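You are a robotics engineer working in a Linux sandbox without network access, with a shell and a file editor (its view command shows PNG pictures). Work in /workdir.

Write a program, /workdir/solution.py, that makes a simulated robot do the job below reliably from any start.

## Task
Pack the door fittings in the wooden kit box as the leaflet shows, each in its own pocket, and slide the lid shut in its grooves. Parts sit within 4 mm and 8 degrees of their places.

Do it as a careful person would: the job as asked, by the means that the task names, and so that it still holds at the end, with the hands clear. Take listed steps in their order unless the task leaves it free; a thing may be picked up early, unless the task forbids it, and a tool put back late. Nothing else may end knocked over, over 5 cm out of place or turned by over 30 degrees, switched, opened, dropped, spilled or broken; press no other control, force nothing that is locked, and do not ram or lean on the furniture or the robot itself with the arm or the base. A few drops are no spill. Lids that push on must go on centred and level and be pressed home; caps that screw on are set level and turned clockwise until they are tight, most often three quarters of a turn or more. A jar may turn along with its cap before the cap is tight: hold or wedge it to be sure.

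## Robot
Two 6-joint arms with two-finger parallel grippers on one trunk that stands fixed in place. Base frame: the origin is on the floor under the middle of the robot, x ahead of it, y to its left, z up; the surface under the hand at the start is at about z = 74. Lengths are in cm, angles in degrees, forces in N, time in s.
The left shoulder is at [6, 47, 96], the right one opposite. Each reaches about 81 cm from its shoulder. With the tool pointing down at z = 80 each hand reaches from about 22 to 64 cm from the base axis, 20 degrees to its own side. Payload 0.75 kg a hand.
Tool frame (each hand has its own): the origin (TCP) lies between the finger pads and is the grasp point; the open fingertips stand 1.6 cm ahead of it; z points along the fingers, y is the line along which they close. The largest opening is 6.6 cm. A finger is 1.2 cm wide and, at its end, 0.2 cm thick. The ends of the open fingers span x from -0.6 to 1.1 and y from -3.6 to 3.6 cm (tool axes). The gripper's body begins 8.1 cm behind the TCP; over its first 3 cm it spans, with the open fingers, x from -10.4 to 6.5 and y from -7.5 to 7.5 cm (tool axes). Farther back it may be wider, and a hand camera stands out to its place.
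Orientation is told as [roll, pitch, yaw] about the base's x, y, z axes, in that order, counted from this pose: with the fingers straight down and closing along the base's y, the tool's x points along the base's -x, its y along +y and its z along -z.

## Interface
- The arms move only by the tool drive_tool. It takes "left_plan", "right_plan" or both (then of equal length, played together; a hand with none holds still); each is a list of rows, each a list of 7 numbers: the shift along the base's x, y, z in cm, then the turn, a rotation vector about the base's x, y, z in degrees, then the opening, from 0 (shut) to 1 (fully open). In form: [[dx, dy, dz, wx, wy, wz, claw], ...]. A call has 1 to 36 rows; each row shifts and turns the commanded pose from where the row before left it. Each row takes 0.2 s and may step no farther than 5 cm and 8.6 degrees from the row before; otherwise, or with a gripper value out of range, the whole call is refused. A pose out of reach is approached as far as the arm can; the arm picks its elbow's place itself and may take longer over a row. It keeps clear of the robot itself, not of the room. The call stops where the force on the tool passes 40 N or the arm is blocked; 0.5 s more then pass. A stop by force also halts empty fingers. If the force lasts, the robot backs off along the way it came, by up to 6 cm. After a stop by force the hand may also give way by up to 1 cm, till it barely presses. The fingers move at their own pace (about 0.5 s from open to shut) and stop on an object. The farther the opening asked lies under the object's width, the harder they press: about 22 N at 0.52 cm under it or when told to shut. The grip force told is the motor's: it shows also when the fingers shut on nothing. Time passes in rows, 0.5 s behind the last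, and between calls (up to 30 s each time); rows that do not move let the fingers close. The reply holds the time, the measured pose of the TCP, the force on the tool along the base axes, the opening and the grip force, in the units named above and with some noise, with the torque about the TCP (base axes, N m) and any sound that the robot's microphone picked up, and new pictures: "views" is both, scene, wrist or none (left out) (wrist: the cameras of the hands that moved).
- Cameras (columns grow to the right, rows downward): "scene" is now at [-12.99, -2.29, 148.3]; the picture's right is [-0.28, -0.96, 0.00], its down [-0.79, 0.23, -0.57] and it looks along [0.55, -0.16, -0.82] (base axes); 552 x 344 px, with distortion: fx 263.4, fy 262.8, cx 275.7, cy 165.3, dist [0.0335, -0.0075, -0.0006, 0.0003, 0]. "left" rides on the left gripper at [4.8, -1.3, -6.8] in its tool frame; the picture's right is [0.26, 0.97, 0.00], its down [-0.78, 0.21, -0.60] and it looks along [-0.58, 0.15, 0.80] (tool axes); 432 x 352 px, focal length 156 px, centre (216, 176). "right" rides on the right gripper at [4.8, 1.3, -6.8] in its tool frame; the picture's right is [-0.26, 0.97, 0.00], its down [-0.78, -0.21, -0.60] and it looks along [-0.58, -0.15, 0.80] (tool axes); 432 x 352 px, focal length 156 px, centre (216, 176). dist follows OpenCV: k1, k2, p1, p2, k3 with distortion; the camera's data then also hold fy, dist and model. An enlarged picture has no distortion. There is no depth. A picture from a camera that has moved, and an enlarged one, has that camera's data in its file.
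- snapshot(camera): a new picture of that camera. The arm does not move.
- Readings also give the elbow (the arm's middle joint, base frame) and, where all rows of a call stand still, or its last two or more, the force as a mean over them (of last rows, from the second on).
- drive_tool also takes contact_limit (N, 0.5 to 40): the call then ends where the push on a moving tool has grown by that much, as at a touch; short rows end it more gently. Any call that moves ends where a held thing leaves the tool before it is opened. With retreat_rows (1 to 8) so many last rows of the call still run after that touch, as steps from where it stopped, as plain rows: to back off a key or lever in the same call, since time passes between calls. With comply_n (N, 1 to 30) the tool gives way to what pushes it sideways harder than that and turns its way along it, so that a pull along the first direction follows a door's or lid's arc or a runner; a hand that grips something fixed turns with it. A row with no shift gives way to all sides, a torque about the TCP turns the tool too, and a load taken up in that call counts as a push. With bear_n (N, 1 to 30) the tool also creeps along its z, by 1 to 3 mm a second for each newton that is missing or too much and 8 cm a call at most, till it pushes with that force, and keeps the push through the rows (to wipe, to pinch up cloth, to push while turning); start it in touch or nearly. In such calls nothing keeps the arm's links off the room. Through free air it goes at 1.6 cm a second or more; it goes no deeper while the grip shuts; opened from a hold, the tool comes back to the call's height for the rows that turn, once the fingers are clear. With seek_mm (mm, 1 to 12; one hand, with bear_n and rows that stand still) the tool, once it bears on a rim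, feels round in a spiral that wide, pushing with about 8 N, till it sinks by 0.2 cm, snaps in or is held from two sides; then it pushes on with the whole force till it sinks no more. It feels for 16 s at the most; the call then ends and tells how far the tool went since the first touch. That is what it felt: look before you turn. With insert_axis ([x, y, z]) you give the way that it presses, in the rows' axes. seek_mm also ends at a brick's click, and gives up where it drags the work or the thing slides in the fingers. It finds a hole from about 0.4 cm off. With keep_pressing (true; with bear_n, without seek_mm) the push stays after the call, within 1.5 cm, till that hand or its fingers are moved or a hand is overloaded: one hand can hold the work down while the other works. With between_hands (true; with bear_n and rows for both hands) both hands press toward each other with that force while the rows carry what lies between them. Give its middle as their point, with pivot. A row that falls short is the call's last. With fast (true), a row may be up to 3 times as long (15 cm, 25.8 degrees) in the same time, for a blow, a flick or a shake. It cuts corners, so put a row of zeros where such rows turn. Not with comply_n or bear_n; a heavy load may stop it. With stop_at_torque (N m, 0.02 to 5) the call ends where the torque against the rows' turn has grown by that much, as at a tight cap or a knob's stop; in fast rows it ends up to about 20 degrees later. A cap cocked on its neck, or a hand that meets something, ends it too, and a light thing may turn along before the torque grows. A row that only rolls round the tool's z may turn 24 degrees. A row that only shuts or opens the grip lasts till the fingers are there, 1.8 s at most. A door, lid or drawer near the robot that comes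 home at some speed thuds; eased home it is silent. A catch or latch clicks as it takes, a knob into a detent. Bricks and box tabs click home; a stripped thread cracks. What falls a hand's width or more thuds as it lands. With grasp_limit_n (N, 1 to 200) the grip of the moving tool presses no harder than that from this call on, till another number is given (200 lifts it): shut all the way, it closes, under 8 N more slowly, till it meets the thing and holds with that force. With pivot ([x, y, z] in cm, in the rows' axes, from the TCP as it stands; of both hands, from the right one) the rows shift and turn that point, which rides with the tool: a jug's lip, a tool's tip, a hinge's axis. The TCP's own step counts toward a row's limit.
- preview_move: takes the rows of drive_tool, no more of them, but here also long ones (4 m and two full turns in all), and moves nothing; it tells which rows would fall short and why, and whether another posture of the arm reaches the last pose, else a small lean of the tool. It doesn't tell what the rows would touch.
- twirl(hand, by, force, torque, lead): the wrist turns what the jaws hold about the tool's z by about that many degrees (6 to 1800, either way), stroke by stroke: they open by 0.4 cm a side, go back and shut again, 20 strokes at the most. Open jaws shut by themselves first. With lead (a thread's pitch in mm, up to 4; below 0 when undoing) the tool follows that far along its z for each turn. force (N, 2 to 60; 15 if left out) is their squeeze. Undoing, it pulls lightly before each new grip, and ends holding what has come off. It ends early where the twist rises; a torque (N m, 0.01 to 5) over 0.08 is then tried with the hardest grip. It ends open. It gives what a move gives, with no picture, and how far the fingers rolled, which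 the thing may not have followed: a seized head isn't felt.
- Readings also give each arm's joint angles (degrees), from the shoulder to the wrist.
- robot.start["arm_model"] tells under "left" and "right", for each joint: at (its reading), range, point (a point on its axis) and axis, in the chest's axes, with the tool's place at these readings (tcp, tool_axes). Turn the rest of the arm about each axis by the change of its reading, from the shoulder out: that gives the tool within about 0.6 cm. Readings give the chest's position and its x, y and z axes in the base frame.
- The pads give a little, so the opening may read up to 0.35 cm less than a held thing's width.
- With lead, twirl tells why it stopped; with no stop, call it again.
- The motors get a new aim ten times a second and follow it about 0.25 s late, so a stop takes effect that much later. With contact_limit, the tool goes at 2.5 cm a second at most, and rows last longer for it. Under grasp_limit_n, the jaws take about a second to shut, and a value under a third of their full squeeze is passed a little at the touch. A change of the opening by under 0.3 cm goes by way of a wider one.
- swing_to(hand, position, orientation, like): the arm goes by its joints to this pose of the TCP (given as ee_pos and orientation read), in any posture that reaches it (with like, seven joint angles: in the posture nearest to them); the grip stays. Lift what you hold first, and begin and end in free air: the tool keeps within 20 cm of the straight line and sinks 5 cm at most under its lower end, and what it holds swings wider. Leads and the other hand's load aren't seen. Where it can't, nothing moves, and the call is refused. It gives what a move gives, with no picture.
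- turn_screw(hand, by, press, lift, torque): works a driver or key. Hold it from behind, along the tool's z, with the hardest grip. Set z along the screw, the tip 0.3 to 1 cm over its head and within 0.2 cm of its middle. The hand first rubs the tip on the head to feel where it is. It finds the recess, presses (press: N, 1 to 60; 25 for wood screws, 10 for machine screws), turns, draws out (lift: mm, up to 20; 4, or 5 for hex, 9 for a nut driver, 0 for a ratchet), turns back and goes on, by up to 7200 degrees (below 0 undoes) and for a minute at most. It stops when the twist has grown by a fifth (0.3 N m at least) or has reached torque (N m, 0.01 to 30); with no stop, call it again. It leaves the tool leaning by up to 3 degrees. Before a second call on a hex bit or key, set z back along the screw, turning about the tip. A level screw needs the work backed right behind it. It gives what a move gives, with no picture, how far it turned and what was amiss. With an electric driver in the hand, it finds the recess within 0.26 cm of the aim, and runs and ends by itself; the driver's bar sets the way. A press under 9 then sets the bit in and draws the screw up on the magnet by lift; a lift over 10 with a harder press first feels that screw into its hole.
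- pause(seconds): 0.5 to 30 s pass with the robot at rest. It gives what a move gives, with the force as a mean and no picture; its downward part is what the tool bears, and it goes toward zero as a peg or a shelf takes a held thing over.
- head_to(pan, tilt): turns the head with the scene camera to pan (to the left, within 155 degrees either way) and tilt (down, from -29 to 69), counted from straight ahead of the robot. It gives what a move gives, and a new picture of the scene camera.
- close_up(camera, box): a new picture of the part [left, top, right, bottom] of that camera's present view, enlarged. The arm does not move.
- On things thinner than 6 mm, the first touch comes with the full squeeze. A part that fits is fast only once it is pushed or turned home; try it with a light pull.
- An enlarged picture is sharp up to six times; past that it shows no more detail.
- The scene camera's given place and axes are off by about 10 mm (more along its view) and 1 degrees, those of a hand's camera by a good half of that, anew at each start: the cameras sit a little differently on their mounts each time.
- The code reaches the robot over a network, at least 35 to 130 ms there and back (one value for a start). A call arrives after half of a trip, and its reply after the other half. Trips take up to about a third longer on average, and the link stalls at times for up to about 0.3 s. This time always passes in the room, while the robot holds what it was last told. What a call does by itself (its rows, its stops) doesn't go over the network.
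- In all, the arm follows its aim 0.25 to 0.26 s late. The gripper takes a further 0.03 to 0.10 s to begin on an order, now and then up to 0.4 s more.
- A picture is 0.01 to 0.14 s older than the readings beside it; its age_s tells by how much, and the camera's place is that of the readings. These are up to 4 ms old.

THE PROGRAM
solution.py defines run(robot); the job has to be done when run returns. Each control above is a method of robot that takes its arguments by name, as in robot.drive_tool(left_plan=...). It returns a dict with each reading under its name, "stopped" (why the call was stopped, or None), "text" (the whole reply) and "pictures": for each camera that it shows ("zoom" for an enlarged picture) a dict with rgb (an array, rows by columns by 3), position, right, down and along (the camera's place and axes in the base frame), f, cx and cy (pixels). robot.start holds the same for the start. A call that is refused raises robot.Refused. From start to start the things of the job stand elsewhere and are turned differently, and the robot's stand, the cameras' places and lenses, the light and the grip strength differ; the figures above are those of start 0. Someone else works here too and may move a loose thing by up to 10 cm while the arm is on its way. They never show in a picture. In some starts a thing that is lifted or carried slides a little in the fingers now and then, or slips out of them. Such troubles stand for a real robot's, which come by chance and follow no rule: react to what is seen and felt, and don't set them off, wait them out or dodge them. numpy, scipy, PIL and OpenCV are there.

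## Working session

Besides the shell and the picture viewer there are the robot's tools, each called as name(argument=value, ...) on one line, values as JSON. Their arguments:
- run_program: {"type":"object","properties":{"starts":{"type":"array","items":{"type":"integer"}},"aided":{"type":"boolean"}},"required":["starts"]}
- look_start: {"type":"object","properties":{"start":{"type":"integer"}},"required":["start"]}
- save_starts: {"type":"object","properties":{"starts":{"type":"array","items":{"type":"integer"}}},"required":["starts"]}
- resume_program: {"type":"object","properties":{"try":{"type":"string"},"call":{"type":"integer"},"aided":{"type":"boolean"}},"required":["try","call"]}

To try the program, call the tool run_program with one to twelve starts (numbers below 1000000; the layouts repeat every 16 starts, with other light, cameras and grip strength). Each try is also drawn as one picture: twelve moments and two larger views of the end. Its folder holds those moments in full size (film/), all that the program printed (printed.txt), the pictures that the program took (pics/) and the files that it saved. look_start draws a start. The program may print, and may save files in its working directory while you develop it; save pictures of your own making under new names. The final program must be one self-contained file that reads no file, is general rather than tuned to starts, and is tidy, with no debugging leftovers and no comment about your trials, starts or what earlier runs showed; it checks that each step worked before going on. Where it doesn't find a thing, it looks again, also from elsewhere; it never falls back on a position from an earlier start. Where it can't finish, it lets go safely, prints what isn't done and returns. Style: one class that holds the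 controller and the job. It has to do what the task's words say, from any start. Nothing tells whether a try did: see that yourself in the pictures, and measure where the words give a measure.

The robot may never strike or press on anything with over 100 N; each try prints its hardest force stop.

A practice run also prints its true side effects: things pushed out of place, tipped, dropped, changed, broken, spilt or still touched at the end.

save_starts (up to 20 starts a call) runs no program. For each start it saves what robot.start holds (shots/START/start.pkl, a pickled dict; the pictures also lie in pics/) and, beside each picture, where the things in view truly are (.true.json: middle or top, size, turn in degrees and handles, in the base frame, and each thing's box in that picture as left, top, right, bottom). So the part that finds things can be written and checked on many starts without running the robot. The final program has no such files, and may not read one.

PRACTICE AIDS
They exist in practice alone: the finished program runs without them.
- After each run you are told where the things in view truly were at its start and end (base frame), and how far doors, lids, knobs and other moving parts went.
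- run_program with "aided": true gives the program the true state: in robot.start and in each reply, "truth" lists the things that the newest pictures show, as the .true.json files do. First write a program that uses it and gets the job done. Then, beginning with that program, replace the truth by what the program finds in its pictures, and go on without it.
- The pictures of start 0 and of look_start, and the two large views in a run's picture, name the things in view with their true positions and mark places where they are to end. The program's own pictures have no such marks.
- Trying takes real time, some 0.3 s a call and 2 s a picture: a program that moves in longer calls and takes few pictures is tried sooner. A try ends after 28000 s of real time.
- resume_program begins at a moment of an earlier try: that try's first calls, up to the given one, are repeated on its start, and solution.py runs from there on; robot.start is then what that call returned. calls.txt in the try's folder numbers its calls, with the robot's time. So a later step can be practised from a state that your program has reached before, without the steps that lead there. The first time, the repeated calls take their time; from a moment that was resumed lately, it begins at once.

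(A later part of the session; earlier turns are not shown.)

```bash
cd /workdir; cat src/h_control.py src/i_survey.py
```

```text
# ---------------------------------------------------------------- the controller and the job

class Trouble(Exception):
    """A step did not go as it should."""


def eased(length, pace):
    """The parts of a way that are done after each row, with a gentle start and a gentler end."""
    done = [0.0]
    while done[-1] < length:
        done.append(done[-1] + min(pace, 0.4 * pace + done[-1], 0.55 * (length - done[-1]) + 0.06 * pace))
    return np.minimum(np.array(done[1:] or [1.0]) / max(length, 1e-9), 1.0)


class KitPacker:
    """Drives the robot through the job."""
    SAFE_Z = TABLE_Z + BOX_TOP + 1.6

    def __init__(self, robot):
        self.robot = robot
        self.left, self.right = self.arms = [Arm(side, robot.start) for side in ('left', 'right')]
        self.calibration = Calibration(self.arms)
        self.panorama = self.whole = self.table = self.clutter = self.picture = None
        self.things, self.missed, self.scene_error = [], [], np.eye(4)

    def only(self, kind):
        for thing in self.things:
            if thing.kind is kind:
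                return thing
        raise Trouble(f'the {kind.name} is not to be seen')

    def other(self, arm):
        return self.right if arm is self.left else self.left

    @property
    def box(self):
        return self.only(BOX)

    @property
    def lid(self):
        return self.only(LID)

    # ------------------------------------------------------------ moving

    def send(self, arm, aims, look=False, **options):
        """Leads the arm's aim through rows of joints. Returns the robot's last reply."""
        rows, poses = [], arm.forward(np.vstack([arm.aim, aims]))
        for here, there in zip(poses, poses[1:]):
            step = gap(there, here)
            parts = int(max(norm(step[:3]) / 4.95, norm(step[3:]) / 8.5)) + 1
            rows += [[*map(float, step / parts), arm.claw]] * parts
        arm.aim = aims[-1]
        for first in range(0, len(rows), 36):
            views = 'wrist' if look and first + 36 >= len(rows) else 'none'
            reply = self.robot.drive_tool(**{arm.side + '_plan': rows[first:first + 36]}, views=views, **options)
            for each in self.arms:
                each.read(reply)
            if reply['stopped']:
                arm.aim = arm.joints + arm.sag(arm.joints)
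                break
        self.picture = reply['pictures'].get(arm.side)
        return reply

    def follow(self, arm, path, free=True, opening=None, **options):
        """Takes the true joints along a path, leading each by its friction.

        Unless the way is free, something may hold the tool back. The jaws go to a new opening first.
        """
        left_at, ways, aims = arm.joints, np.zeros(6), []
        if opening is not None and abs(opening - 6.6 * arm.claw) > 0.05:
            arm.claw, aims = min(opening / 6.6, 1.0), [arm.aim] * 3
        for joints in path - arm.offsets:
            moving = np.abs(joints - left_at) > STILL
            ways = np.where(moving, np.sign(joints - left_at), ways)
            left_at = np.where(moving, joints, left_at)
            aims.append(joints + arm.sag(joints) + ways * arm.play(joints))
        start = arm.joints
        stopped = self.send(arm, np.array(aims), **options)['stopped']
        if stopped:
            raise Trouble(stopped)
        if free:
            arm.reckon_aim(np.where(np.abs(arm.joints - start) > STILL, ways, 0))

    def line(self, arm, goal, pace=3.0, start=None):
        """True joints along the straight way of the tool to a pose."""
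        start = arm.pose if start is None else start
        step = gap(goal, start)
        parts = eased(max(norm(step[:3]), 0.56 * norm(step[3:])), pace)
        return arm.inverse(np.array([arm.raised(nudged(start, part * step), 0) for part in parts]))

    def arc(self, arm, goal, start):
        """True joints along the way on which they all turn evenly and the tool does not dip."""
        ends = arm.inverse(np.array([start, goal]))
        sketch = arm.forward(ends[0] + np.outer(np.linspace(0, 1, 13), ends[1] - ends[0]))
        steps = np.array([gap(b, a) for a, b in zip(sketch, sketch[1:])])
        parts = eased(12 * max(norm(steps[:, :3]).max(), 0.56 * norm(steps[:, 3:]).max()), 4.3)
        poses = arm.forward(ends[0] + np.outer(parts, ends[1] - ends[0]))
        poses[:, 2, 3] = start[2, 3] + parts * (goal[2, 3] - start[2, 3])
        return arm.inverse(np.array([arm.raised(pose, 0) for pose in poses]))

    def aloft(self, arm, pose):
        """A tool pose raised till the hand and its load clear all that stands on the table."""
        height = self.SAFE_Z + (2 if arm.load is not None and not arm.load.kind.small else 0)
        return shifted(pose, UP * max(height - arm.skin(pose)[:, 2].min(), 0))

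    def travel(self, arm, goal, **options):
        """Takes the tool up, over and down to a pose."""
        start, over = self.aloft(arm, arm.pose), self.aloft(arm, goal)
        legs = [self.line(arm, start)] if start[2, 3] > arm.pose[2, 3] + 0.3 else []
        legs.append(self.arc(arm, arm.raised(over, 0), arm.raised(start, 0)))
        if over[2, 3] > goal[2, 3] + 0.01:
            legs.append(self.line(arm, goal, start=over))
        self.follow(arm, np.vstack(legs), **options)

    def settle(self, arm, goal, within):
        """Corrects small misses of a pose, till they are within those given for the tool's axes or it is held up."""
        above = np.inf
        for _ in range(3):
            miss = gap(goal, arm.pose)
            if (np.abs(miss[:3] @ goal[:3, :3]) < within).all() or miss[2] < -0.8:
                return
            if 0.1 < 0.7 * above < -miss[2] or (miss[2] < 0 and arm.force[2] > 13):
                return
            above = -miss[2] if miss[2] < -0.1 else np.inf
            self.follow(arm, self.line(arm, goal, 1.5))

    def set_opening(self, arm, opening):
        """Moves the jaws while the arm pushes in no direction."""
        arm.claw = float(np.clip(opening / 6.6, 0, 1))
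        return self.send(arm, np.array([arm.joints + arm.sag(arm.joints)] * 2))

    def park(self, arm):
        """Takes a hand out of the way, and out of the scene camera's view of the table."""
        place = (20, 48, 106) if arm is self.left else (-4, -86, 103)
        if norm(arm.pose[:3, 3] - place) > 4:
            self.travel(arm, frame(place, tool_axes(heading(place - arm.shoulder))))

    # ------------------------------------------------------------ looking

    def look(self, arm):
        """The hand camera's view, from the picture that came with the last move or from a new one."""
        if self.picture is None:
            self.send(arm, np.array([arm.aim]), look=True)
        picture, self.picture = self.picture, None
        return View(picture, arm.camera)

    def look_closer(self, arm, wide, point, zoom):
        """An enlarged picture around a point of a wide view."""
        half = wide.size / (2 * zoom)
        middle = np.clip(wide.project(point), half, wide.size - half)
        box = [int(round(edge)) for edge in np.r_[middle - half, middle + half]]
        return View(self.robot.close_up(camera=arm.side, box=box)['pictures']['zoom'], wide.pose)

    def backdrop(self, arm, thing, correction=np.eye(4)):
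        """The shapes and poses of all that may hide a thing from a hand camera, or stand behind it."""
        scene = [(other.kind.shape, correction @ other.pose) for other in self.things
                 if other is not thing and other is not arm.load and norm(other.place - thing.place) < 26]
        if arm.load not in (None, thing):
            scene.append((arm.load.kind.shape, arm.pose @ arm.held))
        return scene + [(fingers_shape(arm.opening), arm.pose)]

    def overview(self):
        """A sharp view of the work table, pieced together from enlarged pictures of the scene camera."""
        for arm in self.arms:
            self.park(arm)
        wide = self.panorama = View(self.robot.head_to(pan=-14, tilt=50)['pictures']['scene'])
        pixels = np.clip(wide.project(block(22, 80, -54, 50, TABLE_Z, TABLE_Z + 4)), 0, wide.size)
        (left, top), (right, bottom) = pixels.min(0), pixels.max(0)
        focal, size = 3 * wide.focal[0], 3 * wide.size
        grid = (np.moveaxis(np.indices(size[::-1])[::-1], 0, -1) + 0.5 - size / 2) / focal
        points = carry(wide.pose, np.dstack([grid, np.ones(size[::-1])]))
        soft = wide.sample(wide.project(points), wide.rgb)
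        rgb = soft.copy()
        columns, rows = np.linspace(left, right, 3), np.linspace(top, bottom, 3)
        for x0, x1 in zip(columns, columns[1:]):
            for y0, y1 in zip(rows, rows[1:]):
                box = np.clip([x0 - 3, y0 - 3, x1 + 3, y1 + 3], 0, np.tile(wide.size, 2))
                reply = self.robot.close_up(camera='scene', box=[int(edge) for edge in box])
                tile = View(reply['pictures']['zoom'], wide.pose)
                pixels = grid * tile.focal + tile.centre
                shown = tile.inside(pixels, 2)
                sharp = tile.sample(pixels, tile.rgb)
                rgb[shown] = (sharp * blurred(soft, shown, 30) / (blurred(sharp, shown, 30) + 0.1))[shown]
        return View({'rgb': rgb, 'f': focal, 'cx': size[0] / 2, 'cy': size[1] / 2}, wide.pose @ self.scene_error)

    def watch(self, points):
        """An enlarged view of some points from the scene camera."""
        pose = self.panorama.pose @ self.scene_error
        pixels = self.panorama.project(carry(self.panorama.pose @ inv(pose), points))
        box = np.clip(np.r_[pixels.min(0) - 7, pixels.max(0) + 7], 0, np.tile(self.panorama.size, 2))
        reply = self.robot.close_up(camera='scene', box=[int(edge) for edge in box])
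        return View(reply['pictures']['zoom'], pose)

    def surroundings(self, thing):
        """The shapes and poses of all that may hide a thing from the scene camera, or stand behind it."""
        scene = [(other.kind.shape, other.pose) for other in self.things
                 if other is not thing and norm(other.place - thing.place) < (12 if other.kind.small else 30)]
        return scene + self.left.shapes() + self.right.shapes() + [(PLATFORM, np.eye(4))]

    def measure(self, view, thing, sizes):
        """Corrects a large thing's pose from a view of the scene camera."""
        fit = Fit([view], thing.kind.shape, thing.pose, spread_about(frame(thing.place), thing.pose, sizes),
                  self.surroundings(thing))
        if fit.share < 0.45 or fit.found < 40:
            raise Trouble(f'the {thing.kind.name} is not where it was')
        thing.pose = fit.pose

    def align(self, view, things):
        """Learns how the scene camera truly sits, from things whose poses the hand cameras have measured."""
        fits = [Fit([view.around(thing.corners, 60)], thing.kind.shape, seen,
                    spread_about(view.pose, seen, (1, 1, 1.5, 1, 1, 1))) for thing, seen in things]
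        floor = np.diag(np.repeat([0.05, 0.1], 3) ** 2)
        weights = [np.linalg.inv(np.linalg.cholesky(4 * np.linalg.inv(fit.information + np.eye(6)) + floor))
                   for fit in fits]

        def misses(error):
            change = view.pose @ inv(nudged(view.pose, error))
            return np.concatenate([error / 1.5] + [weight @ gap(change @ thing.pose, fit.pose)
                                                   for (thing, _), fit, weight in zip(things, fits, weights)])

        error = least_squares(misses, np.zeros(6), loss='soft_l1').x
        self.scene_error = inv(view.pose) @ nudged(view.pose, error)

    def lacking(self, kind):
        wanted = sum(other is kind for other, _ in SEATS) if kind.small else 1
        return wanted - sum(thing.kind is kind for thing in self.things)

    def take_stock(self, top, kinds, any_way_up=False):
        """Checks the known things of some kinds against a view, and looks for those that are lacking."""
        for thing in sorted(self.things, key=lambda thing: (thing.kind.small, thing.seat is None)):
            if thing.kind in kinds and thing.seat is None and not top.hides(thing) and not top.confirms(thing):
                self.things.remove(thing)
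            elif thing.kind.small <= kinds[0].small:
                top.explain(thing.kind.shape, thing.pose, thing.kind is RACK or any_way_up and thing.kind is BOX)
        for kind in kinds:
            self.things += top.find(kind, self.lacking(kind), any_way_up)
        if not self.lacking(BOX):
            self.move_box(self.box.pose)

    def move_box(self, pose):
        """Takes note of where the box stands. The parts in it go along with it."""
        self.box.pose = flat(*pose[:2, 3], TABLE_Z, yaw_of(pose))
        for thing in self.things:
            if thing.seat is not None:
                thing.pose = self.box.pose @ thing.seat

    def chart(self):
        """Maps what stands in the hands' way besides the known things."""
        for thing in self.things:
            self.whole.explain(thing.kind.shape, thing.pose)
        self.table, self.clutter = self.whole.with_values(self.whole.table), self.whole.with_values(self.whole.heights())
        self.clutter.values[(np.abs(self.clutter.spots()) < PLATFORM.corners.max(0)[:2]).all(-1)] = PLATFORM.corners[-1, 2]

    def survey(self, parts=True, any_way_up=False):
        """Takes stock of the whole table with the scene camera. Returns the view."""
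        view = self.overview()
        self.whole = TopView(view, (8, -125), (90, 58), 0.25)
        self.take_stock(self.whole, LARGE)
        if parts:
            top = TopView(view, (18, -68), (84, 52), 0.15, self.whole.with_values(self.whole.table))
            self.take_stock(top, SMALL, any_way_up)
        self.chart()
        for kind in (BOX, LID):
            self.search(kind)
        return view

    def search(self, kind, places=None):
        """Looks down from the hands' cameras, at one place after another, till nothing of a kind is lacking."""
        everywhere = [(50, 38), (40, -6), (58, 20), (58, -30), (36, -42), (33, 22), (58, -4), (58, -50)]
        for place in places or sorted(everywhere, key=lambda place: (place[1] > 10) != (kind in (SCREW, SPACER))):
            if not self.lacking(kind):
                break
            arm = self.left if place[1] > 0 else self.right
            self.park(self.other(arm))
            middle = np.array(place[:2])
            way = unit(middle - arm.shoulder[:2])
            tool = frame((*(middle - 3 * way), 90 if kind.small else 104), tool_axes(heading(way)))
            self.travel(arm, arm.raised(tool, 0), opening=6.6, look=True)
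            half, cell = (18, 0.15) if kind.small else (40, 0.25)
            top = TopView(self.look(arm), middle - (half, half + 10), middle + half, cell, self.table)
            top.explain(fingers_shape(arm.opening), arm.pose, margin=60)
            self.take_stock(top, (kind,), True)
            self.chart()
```

```bash
cd /workdir; cat src/j_handling.py
```

```text
    def calibrate(self):
        """Shows the box and the lid to all cameras, the hands' from several sides, to learn the robot's errors."""
        overview = self.survey(parts=False)
        marks = [(thing, self.calibration.mark(thing.pose)) for thing in (self.box, self.lid)]
        rough, sighted = {thing: thing.pose for thing, _ in marks}, []
        for arm in self.arms:
            bearing, good = heading(self.lid.place - arm.shoulder), 0
            for ahead, aside, z, turn, lean in ((0, 10, 94, 0, 10), (6, 10, 89, 35, 15), (2, 12, 88, -55, 0),
                                                (4, 10, 87, -125, -10), (-3, 12, 86, 115, 10),
                                                (6, 6, 88, 5, 32), (2, 8, 85, 45, -15)):
                goal = frame((self.lid.place[0] + ahead, aside * arm.sign, z),
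                             tool_axes(bearing + arm.sign * turn, lean))
                self.travel(arm, arm.raised(self.aloft(arm, goal), 0), opening=6.6, look=True)
                view, doubt = self.look(arm), (1.0, 0.7, 0.5, 0.3)[min(good, 3)]
                for thing, mark in marks:
                    spread = spread_about(arm.pose, thing.pose, doubt * np.repeat([1.2, 2.5], 3))
                    fit = Fit([view], thing.kind.shape, thing.pose, spread, self.backdrop(arm, thing))
                    if fit.share > 0.6 and fit.found > 100:
                        self.calibration.add(arm, mark, fit)
                        sighted.append(thing)
                        good += 1
                if good:
                    self.calibration.solve()
                    for thing, mark in marks:
                        thing.pose = self.calibration.place(mark)
            if good < 5:
                raise Trouble(f'the {arm.side} camera does not find the box and the lid')
            view = View(view.picture, arm.camera)
            close = self.look_closer(arm, view, arm.pose[:3, 3], 2)
            fit = Fit([view, close], fingers_shape(arm.opening), arm.pose,
                      spread_about(arm.pose, arm.pose, (0.1, 0.1, 0.15, 0.5, 0.5, 1.0)))
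            if fit.share > 0.5:
                self.calibration.add_fingers(arm, fit)
                self.calibration.solve()
            self.park(arm)
        for thing, mark in marks:
            thing.pose = self.calibration.place(mark)
        self.align(overview, [(thing, pose) for thing, pose in rough.items() if sighted.count(thing) > 2])
        self.survey()

    # ------------------------------------------------------------ planning

    def ground(self, thing, middle, half=20.0):
        """The heights round a place, leaving one thing out."""
        others = [other for other in self.things if other is not thing and norm(other.place - middle) < half + 25]
        return Ground(others, self.clutter, middle, half)

    def site(self, thing, poses, grip=None, fussy=1.0, half=20.0):
        """What it would cost to hold a thing at these poses: with any grip, or with one arm's present one."""
        kind, poses = thing.kind, np.array(poses)
        ground = self.ground(thing, poses[:, :3, 3].mean(0), half)
        if grip is None:
            return Site(self.arms, poses[:, None] @ kind.turns, kind.grips, kind.widths, ground, fussy)
        return Site([grip], poses[:, None] @ kind.turns, inv(grip.held)[None], np.array([grip.opening]), ground, fussy)

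    def elbow_room(self, ignored, barred=()):
        """A chart of the distances from the barred areas and from all things but the ignored ones."""
        taken = np.uint8(self.clutter.values > TABLE_Z + 1)
        for outline in [thing.corners for thing in self.things if thing not in ignored] + list(barred):
            cells = np.round((outline[:, 1::-1] - self.clutter.low[::-1]) / self.clutter.cell).astype(np.int32)
            cv2.fillConvexPoly(taken, cv2.convexHull(cells), 1)
        return self.clutter.with_values(self.clutter.cell * ndimage.distance_transform_edt(taken == 0))

    def inland(self):
        """A chart of the distances from the table's edge."""
        return self.table.with_values(self.table.cell * ndimage.distance_transform_edt(self.table.values))

    def stages(self, thing, barred=(), grip=None):
        """Places on the table where a part can be put down, near either arm or between the two."""
        room, spots = np.minimum(self.elbow_room([thing], barred).values, self.inland().values), self.table.spots()
        enough = (room > thing.kind.radius + 1.2) & (spots[..., 1] > -50)
        spots, room = spots[enough], room[enough]
        left, right = (norm(spots - arm.shoulder[:2]) for arm in self.arms)
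        base = 0.1 * norm(spots - thing.place[:2]) + 2.5 * np.maximum(thing.kind.radius + 4.5 - room, 0)
        chosen = []
        for demerit in (np.abs(left - 45), np.abs(right - 45), np.maximum(left, right),
                        np.maximum(left - 6, right + 6), np.maximum(left + 6, right - 6)) * 2:
            demerit = demerit + base + sum(1000 * (norm(spots - spot) < 6) for spot in chosen)
            if len(spots) and demerit.min() < 500:
                chosen.append(spots[demerit.argmin()])
        kind = thing.kind
        present = max(kind.rests, key=lambda rest: ((rest @ kind.turns)[:, 2, :3] @ thing.pose[2, :3]).max())
        rests = [kind.rests[0]] + ([] if present is kind.rests[0] else [present])
        return [self.site(thing, [flat(x, y, TABLE_Z, yaw) @ rest for rest in rests
                                  for yaw in range(0, 360, 360 if kind.axis == 2 and rest[2, 2] == 1 else 30)], grip)
                for x, y in chosen]

    def plan(self, thing, end, stages=()):
        """The best move. As a last resort the jaws come down askew, and turn the part as they shut."""
        kind, ground = thing.kind, self.ground(thing, thing.place)
        for skew in (0,) if kind.axis == 2 or not stages else (0, 15, -15, 30, -30):
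            poses = nudged(thing.pose, np.r_[np.zeros(5), skew]) @ kind.turns
            start = Site(self.arms, poses[None], kind.grips, kind.widths + abs(skew) / 12, ground)
            move = Move(self.arms, kind, start, end, stages)
            move.cost += abs(skew) / 3
            if skew == 0 or move.cost < best.cost:
                best = move
            if best.cost < 20:
                break
        return best

    # ------------------------------------------------------------ handling

    def rested(self, kind, seen):
        """The pose of a thing as it must lie on the table, from one seen with a camera's small errors."""
        for rest in kind.rests:
            for up in (rest @ kind.turns)[:, 2, :3]:
                upright = seen[:3, :3] @ up
                if angle_between(upright, UP) < 3 and abs(seen[2, 3] - TABLE_Z - rest[2, 3]) < 0.45:
                    return frame((*seen[:2, 3], TABLE_Z + rest[2, 3]),
                                 rot(np.degrees(np.cross(upright, UP))) @ seen[:3, :3])
        return seen

    @staticmethod
    def match(view, kind, guess, spreads, others):
        """Fits a thing near a guess. A fit with a wider spread is believed only where it is clearly better."""
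        best = None
        for spread in spreads:
            fit = Fit([view], kind.shape, guess, spread, others)
            if best is None or (fit.share > best.share + 0.08 and fit.found > 0.8 * best.found):
                best = fit
            if best.share > 0.85:
                break
        return best

    def sight(self, arm, thing, wide, doubt=1.0, closely=True):
        """Finds a thing in the hand camera's view near where it is thought to be. Returns the pose seen."""
        kind = thing.kind
        closely &= kind.small
        view = self.look_closer(arm, wide, thing.place, 2.2 if kind is SCREW else 3) if closely else wide
        turn = 0.01 if len(kind.yaws(thing.pose, 15)) == 1 else 5 if kind.small else 1
        tilts = (2.5, 10) if kind.small and thing.corners[:, 2].min() > TABLE_Z + 0.3 else (0.5,)
        guesses = [thing.pose]
        if closely and kind in (SCREW, STOP):
            back = thing.pose[:3, 0] * (kind is STOP)
            guesses.append(nudged(thing.pose, np.r_[-back, 180 * (thing.pose[:3, 2] if kind is STOP else UP)]))
        fits = []
        for guess in guesses:
            spreads = [spread_about(frame(thing.place), guess,
                                    (0.5 * doubt, 0.5 * doubt, 0.17 + 0.04 * tilt, tilt, tilt, turn * doubt))
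                       for tilt in tilts]
            fits.append(self.match(view, kind, guess, spreads, self.backdrop(arm, thing)))
        fit = max(fits, key=lambda fit: fit.share + (3 * fit.redness(kind.shape.pieces[-1]) if kind is STOP else 0))
        if fit.share < 0.4 or fit.found < 25:
            raise Trouble(f'the {kind.name} is not where it was')
        seen = kind.levelled(fit.pose)
        thing.pose = self.rested(kind, seen)
        return seen

    @contextlib.contextmanager
    def or_missing(self, thing):
        """If the steps within fail, the thing has to be looked for anew."""
        try:
            yield
        except Trouble:
            self.miss(thing, thing.place)
            raise

    def miss(self, thing, place):
        self.things.remove(thing)
        self.missed.append((thing.kind, place))

    def sight_neighbours(self, arm, thing, wide):
        """Corrects the poses of the things that the fingers will come near."""
        for other in self.things:
            if (other is not thing and other.seat is None and thing.kind.small
                    and norm(other.place - thing.place) < other.kind.radius + 5.5):
                with contextlib.suppress(Trouble):
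                    self.sight(arm, other, wide, closely=False)

    def lookout(self, arm, thing, tool):
        """The pose above a grip from which the open hand sees the thing without touching anything."""
        ground = self.ground(None, thing.place)
        tool = shifted(tool, UP * max(ground.lift(carry(tool, hand_at(6.6))) + 1.2, 4.0))
        return arm.raised(tool, 0)

    def take(self, thing, end, stages=()):
        """Looks at a thing from close by and grips it so that it can go on to the end. Returns the move."""
        move, seen, arm = self.plan(thing, end, stages), None, None
        for _ in range(4):
            if not np.isfinite(move.cost):
                raise Trouble(f'there is no way to grip the {thing.kind.name}')
            tool = move.start @ move.grip
            if arm is move.arm and norm(gap(tool, arm.pose)[3:]) < 32 and norm(gap(tool, arm.pose)[:2]) < 3:
                break
            arm = move.arm
            self.park(self.other(arm))
            self.travel(arm, self.lookout(arm, thing, tool), opening=6.6, look=True)
            wide = self.look(arm)
            with self.or_missing(thing):
                seen = self.sight(arm, thing, wide)
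            self.sight_neighbours(arm, thing, wide)
            move = self.plan(thing, end, stages)
        else:
            raise Trouble(f'no steady view of the {thing.kind.name}')
        seen = seen @ inv(thing.pose) @ move.start
        with self.or_missing(thing):
            self.grip(arm, thing, seen, move)
        return move

    def grip(self, arm, thing, seen, move):
        """Lowers the hand round a thing at the pose seen and shuts it."""
        tool = seen @ move.grip
        spare = move.opening - move.width
        above = shifted(tool, UP * (arm.pose[2, 3] - tool[2, 3]))
        path = np.vstack([self.line(arm, above, 2.0), self.line(arm, tool, 1.5, above)])
        self.follow(arm, path, opening=move.opening)
        self.settle(arm, tool, (0.3, 0.3 * spare, 0.17))
        if arm.pose[2, 3] > tool[2, 3] + 0.45:
            raise Trouble(f'the fingers do not get round the {thing.kind.name}')
        self.set_opening(arm, 0)
        if not -0.45 < arm.opening - move.width < 0.3:
            raise Trouble(f'the fingers missed the {thing.kind.name}')
        planned = inv(move.grip)
        arm.load, arm.width = thing, arm.opening
        arm.held = nudged(planned, gap(inv(arm.pose) @ seen, planned) * [1, 0, 1, 0, 1, 0])

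    def check_grip(self, arm, wide):
        """Measures how the part lies in the fingers."""
        thing = arm.load
        thing.pose, pinch = arm.pose @ arm.held, arm.pose @ frame(PINCH)
        zoom = 1.6 if thing.kind is SCREW else 2.5
        view = wide if thing.kind is LID else self.look_closer(arm, wide, thing.place, zoom)
        spreads = [spread_about(pinch, thing.pose, sizes)
                   for sizes in ((0.06, 0.02, 0.06, 0.3, 1.2, 0.4), (0.5, 0.05, 0.5, 1, 12, 2))]
        fit = self.match(view, thing.kind, thing.pose, spreads, self.backdrop(arm, thing))
        if fit.share > 0.42 and fit.found > 25:
            thing.pose, arm.held = fit.pose, inv(arm.pose) @ fit.pose

    def let_go(self, arm):
        """Opens the jaws a little and lifts the hand clear of what it held."""
        thing, arm.load = arm.load, None
        thing.pose = arm.pose @ arm.held
        self.set_opening(arm, arm.opening + SLACK + 0.15)
        try:
            self.follow(arm, self.line(arm, self.aloft(arm, arm.pose)), look=True)
        except Trouble:
            self.follow(arm, self.line(arm, self.aloft(arm, arm.pose)), look=True)

    def set_down(self, arm, goal):
        """Carries the load to a pose on the table and leaves it there."""
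        thing = arm.load
        self.travel(arm, self.aloft(arm, goal @ inv(arm.held)), look=thing.kind.small)
        if thing.kind.small:
            self.check_grip(arm, self.look(arm))
        tool = goal @ inv(arm.held)
        self.follow(arm, self.line(arm, shifted(tool, -0.25 * UP), 2.0), free=False)
        if arm.pose[2, 3] > tool[2, 3] + 0.1:
            self.follow(arm, self.line(arm, shifted(tool, -0.5 * UP), 1.0), free=False)
        self.let_go(arm)
        thing.pose = self.rested(thing.kind, thing.pose)

    def free_hand(self, arm):
        """After a mishap: puts down what the hand still holds, and lifts it clear."""
        thing = arm.load
        if thing is not None and arm.opening < 0.5 * arm.width:
            arm.load = None
            self.miss(thing, arm.pose[:3, 3])
        elif thing is not None:
            thing.pose = arm.pose @ arm.held
            depth = self.lid_depth() if thing.kind is LID else 0
            if thing.kind is BOX or depth > 10:
                return self.let_go(arm)
            clear = shifted(arm.pose, -(depth + 0.5) * self.box.pose[:3, 1] * (depth > 0))
            self.follow(arm, np.vstack([self.line(arm, clear, 1.2),
                                        self.line(arm, self.aloft(arm, clear), start=clear)]))
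            thing.pose = arm.pose @ arm.held
            sites = (self.stages(thing, grip=arm) if thing.kind.small else
                     [self.site(thing, [self.lid_spot(self.box.corners)], arm, half=32)])
            site = min(sites, key=lambda site: site.costs.min())
            self.set_down(arm, site.pose(0, site.costs[0, :, 0].argmin(), 0))
        elif arm.claw == 0:
            self.set_opening(arm, arm.opening + SLACK)
        self.follow(arm, self.line(arm, self.aloft(arm, arm.pose)))

    def recover(self):
        """Frees the hands and takes stock anew, first where something has gone missing."""
        for arm in self.arms:
            self.free_hand(arm)
        while self.missed:
            kind, place = self.missed.pop()
            if kind.small:
                self.search(kind, [place])
        self.survey(any_way_up=True)

    def persist(self, step, *details):
        """Does a step, and after each mishap recovers and does it again."""
        for attempt in range(8):
            try:
                if attempt:
                    self.recover()
                return step(*details)
            except Trouble as trouble:
                last = trouble
        raise last
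```

```bash
cd /workdir; cat src/k_job.py src/l_closing.py
```

```text
    # ------------------------------------------------------------ making room

    def gaps(self, area):
        """How far each thing on the table, but the box, lies outside an area."""
        hull = cv2.convexHull(area[:, :2].astype(np.float32))
        return {thing: -max(cv2.pointPolygonTest(hull, corner, True) for corner in thing.corners[:, :2].tolist())
                for thing in self.things if thing.kind is not BOX and thing.seat is None}

    def station(self, x, best_y, movable=()):
        """Where the box should stand at a distance from the robot, and the ground that it sweeps on its way."""
        box, stations = self.box, []
        for y in box.place[1] + np.arange(-20.0, 14.1):
            goal = flat(x, y, TABLE_Z, 90 * np.sign(yaw_of(box.pose)))
            swept = np.vstack([carry(pose, block(-15, 15, -9.4, 9.4, 0, 1)) for pose in (box.pose, goal)])
            cost = (y - best_y) ** 2 / 16
            for thing, room in self.gaps(swept).items():
                if thing.kind.small:
                    cost += np.clip(2 - room, 0, 1.5) + 3 * (room < 0.6)
                elif thing not in movable:
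                    cost += np.clip(2 - room, 0, 1.5) + 100 * (room < -0.5)
            stations.append((cost, goal, swept))
        return min(stations, key=lambda station: station[0])[1:]

    def packing_station(self):
        """The station at which both arms reach into the box."""
        xs = np.arange(10, 60, 0.25)
        x = xs[self.inland().at(np.c_[xs, 0 * xs + self.box.place[1]]) > 8.5][0]
        return self.station(max(x, 35.0), -2 * np.sign(yaw_of(self.box.pose)), [self.lid])

    def lid_spot(self, barred):
        """The pose in which the lid lies safely on the table, outside an area and with few parts in its way."""
        parts = [thing for thing in self.things if thing.kind.small and thing.seat is None]
        room, inland = self.elbow_room(parts + [self.lid], [barred]), self.inland()
        board = np.stack(np.meshgrid(np.linspace(-14.4, 14.4, 21), np.linspace(-8.9, 8.9, 13), 0), -1).reshape(-1, 3)
        middles = np.stack(np.meshgrid(np.arange(26, 48, 0.5), np.arange(-70, -15, 0.5), TABLE_Z), -1).reshape(-1, 3)
        middles, spots = middles[inland.at(middles) > 5], []
        for yaw in range(-180, 0, 6):
            axes = rot((0, 0, yaw))
            gaps = room.at(middles[:, None] + board @ axes.T).min(1)
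            costs = (1.5 * np.maximum(2 - gaps, 0) + 100 * (gaps < 0.8) + abs(yaw + 90) / 90
                     + 0.7 * np.maximum(8 - inland.at(middles), 0))
            for part in parts:
                gaps = norm(np.maximum(np.abs((part.place - middles) @ axes)[:, :2] - (14.45, 8.9), 0))
                costs += np.clip(part.kind.radius + 2.5 - gaps, 0, 1.7) + 2 * (gaps < part.kind.radius + 0.8)
            spots.append((costs.min(), flat(*middles[costs.argmin()], yaw)))
        return min(spots, key=lambda spot: spot[0])[1]

    def shift_box(self, goal):
        """Slides the box over the table by its nearer wall."""
        for _ in range(4):
            miss = gap(goal, self.box.pose)
            if abs(miss[0]) < 1.5 and abs(miss[1]) < 2.5 and abs(miss[5]) < 4.5:
                return
            arm = self.take(self.box, self.site(self.box, [goal], half=32)).arm
            self.follow(arm, self.line(arm, shifted(goal @ inv(arm.held), 0.1 * UP), 1.5), free=False)
            self.let_go(arm)
            self.move_box(self.box.pose)
            self.find_box(arm, self.look(arm), 3)
        raise Trouble('the box does not come along')

    def make_room(self):
        """Moves the parts that are in the way, sets the lid aside and draws the box within reach of both arms."""
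        for _ in range(10):
            station, swept = self.packing_station()
            aside = self.gaps(swept)[self.lid] > 0.3
            spot = self.lid.pose if aside else self.lid_spot(swept)
            areas = [swept, carry(spot, LID.shape.corners)]
            blockers = [thing for area in areas[:2 - aside] for thing, room in self.gaps(area).items()
                        if thing.kind.small and room < 0.6]
            if blockers:
                thing = blockers[0]
                end = min(self.stages(thing, areas), key=lambda end: self.plan(thing, end).cost)
            elif not aside:
                thing, end = self.lid, self.site(self.lid, [spot], half=32)
            else:
                self.shift_box(station)
                return self.survey()
            move = self.take(thing, end)
            self.set_down(move.arm, move.goal)
        raise Trouble('there is no room to draw the box near')

    # ------------------------------------------------------------ packing

    def find_box(self, arm, wide, doubt=1.0):
        """The box as a hand's camera sees it."""
        seen = self.sight(arm, self.box, wide, doubt)
        self.move_box(seen)
        return seen

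    def aim_at(self, arm, seat, doubt=0.3):
        """Looks at the box and the load. Returns the tool's pose for the part seated, and the height to let go at."""
        thing, wide = arm.load, self.look(arm)
        seen = self.find_box(arm, wide, doubt)
        self.check_grip(arm, wide)
        lifts = (0.0, 0.15, 0.3, 0.45)
        site = self.site(thing, [shifted(self.box.pose @ seat, lift * UP) for lift in lifts], arm, half=16)
        usable = np.flatnonzero(np.isfinite(site.costs[0, :, 0]))
        if not len(usable):
            raise Trouble(f'the {thing.kind.name} lies badly in the fingers')
        lift = lifts[usable[0]]
        return seen @ inv(self.box.pose) @ shifted(site.pose(0, usable[0], 0), -lift * UP) @ inv(arm.held), lift

    def hover(self, arm, tool, height):
        """Brings the tool down to a height over a pose, and takes a picture."""
        low = shifted(tool, UP * height)
        start = shifted(arm.pose, UP * max(low[2, 3] + 0.4 - arm.pose[2, 3], 0))
        above = arm.raised(shifted(low, UP * (start[2, 3] - low[2, 3])), 0)
        legs = [self.line(arm, start, 1.5)] if start[2, 3] > arm.pose[2, 3] else []
        self.follow(arm, np.vstack(legs + [self.line(arm, above, 2.0, start), self.line(arm, low, 1.2, above)]),
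                    look=True)

    def sink(self, arm, tool, rim, lowest):
        """Lowers the load from just over the rim, in steps so short that it never presses hard. Tells if it got in."""
        over = shifted(tool, UP * (rim + 0.15))
        height, path = rim - 0.3, [self.line(arm, over, 0.8)]
        while True:
            path.append(self.line(arm, shifted(tool, UP * max(height, lowest - 0.1)), 0.6, over))
            self.follow(arm, np.vstack(path), free=False)
            reached, over, path = arm.pose[2, 3] - tool[2, 3], arm.pose, []
            if reached < min(lowest + 0.22, rim - 0.35):
                return True
            if reached > max(height, lowest - 0.1) + 0.19:
                return False
            height = reached - (0.35 if reached > rim - 0.5 else 0.55)

    @staticmethod
    def sits(kind, pose, seat, lift=0.0):
        """Whether a part at a pose in the box is down in its pocket."""
        top, due = (carry(each, kind.shape.corners)[:, 2].max() for each in (pose, seat))
        return top < due + lift + 0.4 and norm(pose[:2, 3] - seat[:2, 3]) < 0.4

    def insert(self, arm, seat, goal):
        """Lowers the load into its pocket. Where it lands on the rim, it is lifted and aimed anew."""
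        thing = arm.load
        rim = FOAM_TOP - carry(seat, thing.kind.shape.corners)[:, 2].min()
        self.travel(arm, self.aloft(arm, goal @ inv(arm.held)), look=True)
        tool, lift = self.aim_at(arm, seat, 1.0)
        belief = Chart((-0.3, -0.3), (0.3, 0.3), 0.02, 0)
        spots = belief.spots()
        belief.values = 1 / (1 + (norm(spots) / 0.12) ** 2) ** 2
        for _ in range(16):
            chances = ndimage.gaussian_filter(belief.values, 4)
            offset = np.r_[spots[np.unravel_index(chances.argmax(), chances.shape)], 0]
            self.hover(arm, shifted(tool, offset), rim + 0.35)
            tool, lift = self.aim_at(arm, seat)
            if self.sink(arm, shifted(tool, offset), rim, lift):
                wide = self.look(arm)
                seen = self.find_box(arm, wide, 0.3)
                self.check_grip(arm, wide)
                if self.sits(thing.kind, inv(seen) @ thing.pose, seat, lift):
                    return
                self.hover(arm, arm.pose, rim + 0.8)
                tool, lift = self.aim_at(arm, seat)
            else:
                landed = (arm.pose @ arm.held)[:2, 3] - (tool @ arm.held)[:2, 3]
                belief.values *= 1 - 0.7 * np.exp(-(norm(spots - landed) / 0.07) ** 2)
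        raise Trouble(f'the {thing.kind.name} does not find its pocket')

    def inspect(self, arm, thing, seat, wide, seen):
        """Measures how a part lies in the box, and takes note of whether it is in its seat."""
        kind, correction, guess = thing.kind, seen @ inv(self.box.pose), seen @ seat
        view = self.look_closer(arm, wide, guess[:3, 3], 2.2 if kind is SCREW else 3)
        free = np.r_[np.ones(3), np.arange(3) != kind.axis] + 0.01
        spreads = [spread_about(guess, guess, free * sizes)
                   for sizes in ((0.06, 0.06, 0.08, 1, 1, 1), (0.3, 0.3, 0.6, 12, 12, 4))]
        fit = self.match(view, kind, guess, spreads, self.backdrop(arm, thing, correction))
        thing.seat, thing.pose = None, inv(correction) @ fit.pose
        if fit.share < 0.42:
            self.miss(thing, thing.place)
            raise Trouble(f'the {kind.name} is not in its pocket')
        if self.sits(kind, inv(seen) @ fit.pose, seat):
            thing.seat, thing.pose = seat, self.box.pose @ seat

    def next_part(self, kind, end):
        """The part of a kind to be packed next: one that lies astray in the box, or else the handiest."""
        if not any(thing.kind is kind and thing.seat is None for thing in self.things):
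            self.search(kind)
        loose = [thing for thing in self.things if thing.kind is kind and thing.seat is None]
        if not loose:
            raise Trouble(f'a {kind.name} is not to be found')
        astray = [thing for thing in loose if (np.abs(carry(inv(self.box.pose), thing.place)[:2]) < (14, 8.5)).all()]
        return min(astray or loose, key=lambda thing: self.plan(thing, end).cost)

    def pack(self, kind, seat):
        """Puts one part in its pocket."""
        for _ in range(8):
            if any(thing.seat is seat for thing in self.things):
                return
            end = self.site(Thing(kind, seat), [self.box.pose @ seat], fussy=2.0)
            thing = self.next_part(kind, end)
            end = self.site(thing, [self.box.pose @ seat], fussy=2.0)
            stages = self.stages(thing) if self.plan(thing, end).cost > 1.5 * Move.REGRIP else ()
            move = self.take(thing, end, stages)
            arm = move.arm
            if move.final:
                self.insert(arm, seat, move.goal)
                self.let_go(arm)
                wide = self.look(arm)
                self.inspect(arm, thing, seat, wide, self.find_box(arm, wide, 0.5))
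            else:
                self.set_down(arm, move.goal)
        raise Trouble(f'the {kind.name} does not go into its pocket')

    def check_packing(self):
        """Looks into the box from the head, and with a hand's camera at each part that does not seem to be seated."""
        for arm in self.arms:
            self.park(arm)
        view = self.watch(self.box.corners)
        self.measure(view, self.box, (0.7, 0.7, 0.01, 0.01, 0.01, 1.5))
        self.move_box(self.box.pose)
        for thing in [thing for thing in self.things if thing.seat is not None]:
            fit = Fit([view], thing.kind.shape, thing.pose, (0.07, 0.07, 0.07, 0.5, 0.5, 0.5), self.surroundings(thing))
            if fit.share < 0.55 or not self.sits(thing.kind, inv(self.box.pose) @ fit.pose, thing.seat):
                move = self.plan(thing, self.site(thing, [thing.pose]))
                self.park(self.other(move.arm))
                self.travel(move.arm, self.aloft(move.arm, move.start @ move.grip), opening=6.6, look=True)
                wide = self.look(move.arm)
                self.inspect(move.arm, thing, thing.seat, wide, self.find_box(move.arm, wide, 0.5))

    def empty_seats(self):
        return [(kind, seat) for kind, seat in SEATS if not any(thing.seat is seat for thing in self.things)]

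    # ------------------------------------------------------------ closing

    def lid_in_box(self):
        """The lid's pose in the box."""
        local = inv(self.box.pose) @ self.lid.pose
        return local if local[0, 0] > 0 else local @ LID.turns[1]

    def lid_depth(self):
        """How far the lid's nose is behind the box's front, or zero if the lid is not in line with the grooves."""
        x, y, z = carry(self.lid_in_box(), (0, 8.9, 0))
        return y + 9.4 if abs(x) < 1 and abs(y) < 9.4 and abs(z - LEDGE) < 1 else 0.0

    def watch_lid(self):
        """Measures the lid and the box in one view of the scene camera."""
        local, grooved = self.lid_in_box(), self.lid_depth() > 6
        if grooved:
            self.lid.pose = self.box.pose @ flat(0, local[1, 3], LEDGE, 0)
        view = self.watch(np.vstack([self.box.corners, self.lid.corners]))
        self.measure(view, self.lid, (0.4, 0.4, 0.01, 0.01, 0.01, 0.6) if grooved else (0.4, 0.4, 0.03, 0.3, 0.3, 0.6))
        self.measure(view, self.box, (0.8, 0.5, 0.01, 0.01, 0.01, 1.2))
        self.move_box(self.box.pose)

    def lead_lid(self, arm, depth, rise=0.0, dip=0.0):
        """Moves the lid's nose to a depth behind the box's front. Tells whether it got there.

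        The lid's middle goes to a rise over the ledge, and its nose dips by an angle.
        """
        lid = self.lid
        goal = self.box.pose @ frame((0, depth - 18.3, LEDGE + rise), rot((-dip, 0, 0)))
        tool = goal @ inv(self.box.pose @ self.lid_in_box()) @ arm.pose
        self.follow(arm, self.line(arm, tool, 1.2), free=depth < 0 and self.lid_depth() < 0.5)
        lid.pose = arm.pose @ arm.held
        self.watch_lid()
        return self.lid_in_box()[1, 3] > depth - 18.3 - 0.7

    def thread_lid(self, arm):
        """Brings the lid's nose over the ledge, lowers it there and leads it into the grooves."""
        rise = 0.0
        for _ in range(5):
            self.check_grip(arm, self.look(arm))
            self.watch_lid()
            self.lead_lid(arm, -0.5, rise + 0.6)
            if not self.lead_lid(arm, 1.8, rise + 0.6):
                rise += 0.3
            elif self.lead_lid(arm, 1.9, rise, 1.5) and self.lead_lid(arm, 4.5, rise, 1.0):
                return
            else:
                rise -= 0.15
            self.lead_lid(arm, -0.8, rise + 0.3)
        raise Trouble('the lid does not find its grooves')

    def close_lid(self):
        """Pushes the box away till the lid has room to go in, and slides the lid shut."""
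        for _ in range(4):
            if self.lid_depth() > LID_HOME - 0.3:
                return
            grooved = self.lid_depth() > 6
            if not grooved:
                self.shift_box(self.station(47.5 if yaw_of(self.box.pose) < 0 else self.box.place[0], -9)[0])
            ways = [(-1.0, 0.9)] * (not grooved) + [(LID_HOME, 0.0)]
            end = self.site(self.lid, [self.box.pose @ frame((0, depth - 18.3, LEDGE + rise)) for depth, rise in ways],
                            half=32)
            end.costs = end.costs.sum(1, keepdims=True)
            move = self.take(self.lid, end)
            arm = move.arm
            if grooved:
                self.watch_lid()
            else:
                self.travel(arm, move.goal @ inv(arm.held), look=True)
                self.thread_lid(arm)
            for depth in (11, LID_HOME + 0.25):
                if self.lid_depth() < depth and not self.lead_lid(arm, depth):
                    raise Trouble('the lid sticks in its grooves')
            self.let_go(arm)
            self.park(arm)
            self.watch_lid()
        raise Trouble('the lid does not shut')

    # ------------------------------------------------------------ the job

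    def work(self):
        """Does the job. Returns what is left undone."""
        self.persist(self.calibrate)
        self.persist(self.make_room)
        for _ in range(3):
            for kind, seat in self.empty_seats():
                self.persist(self.pack, kind, seat)
            self.persist(self.check_packing)
            if not self.empty_seats():
                return self.persist(self.close_lid)
        raise Trouble('not all parts stay in their pockets')
```

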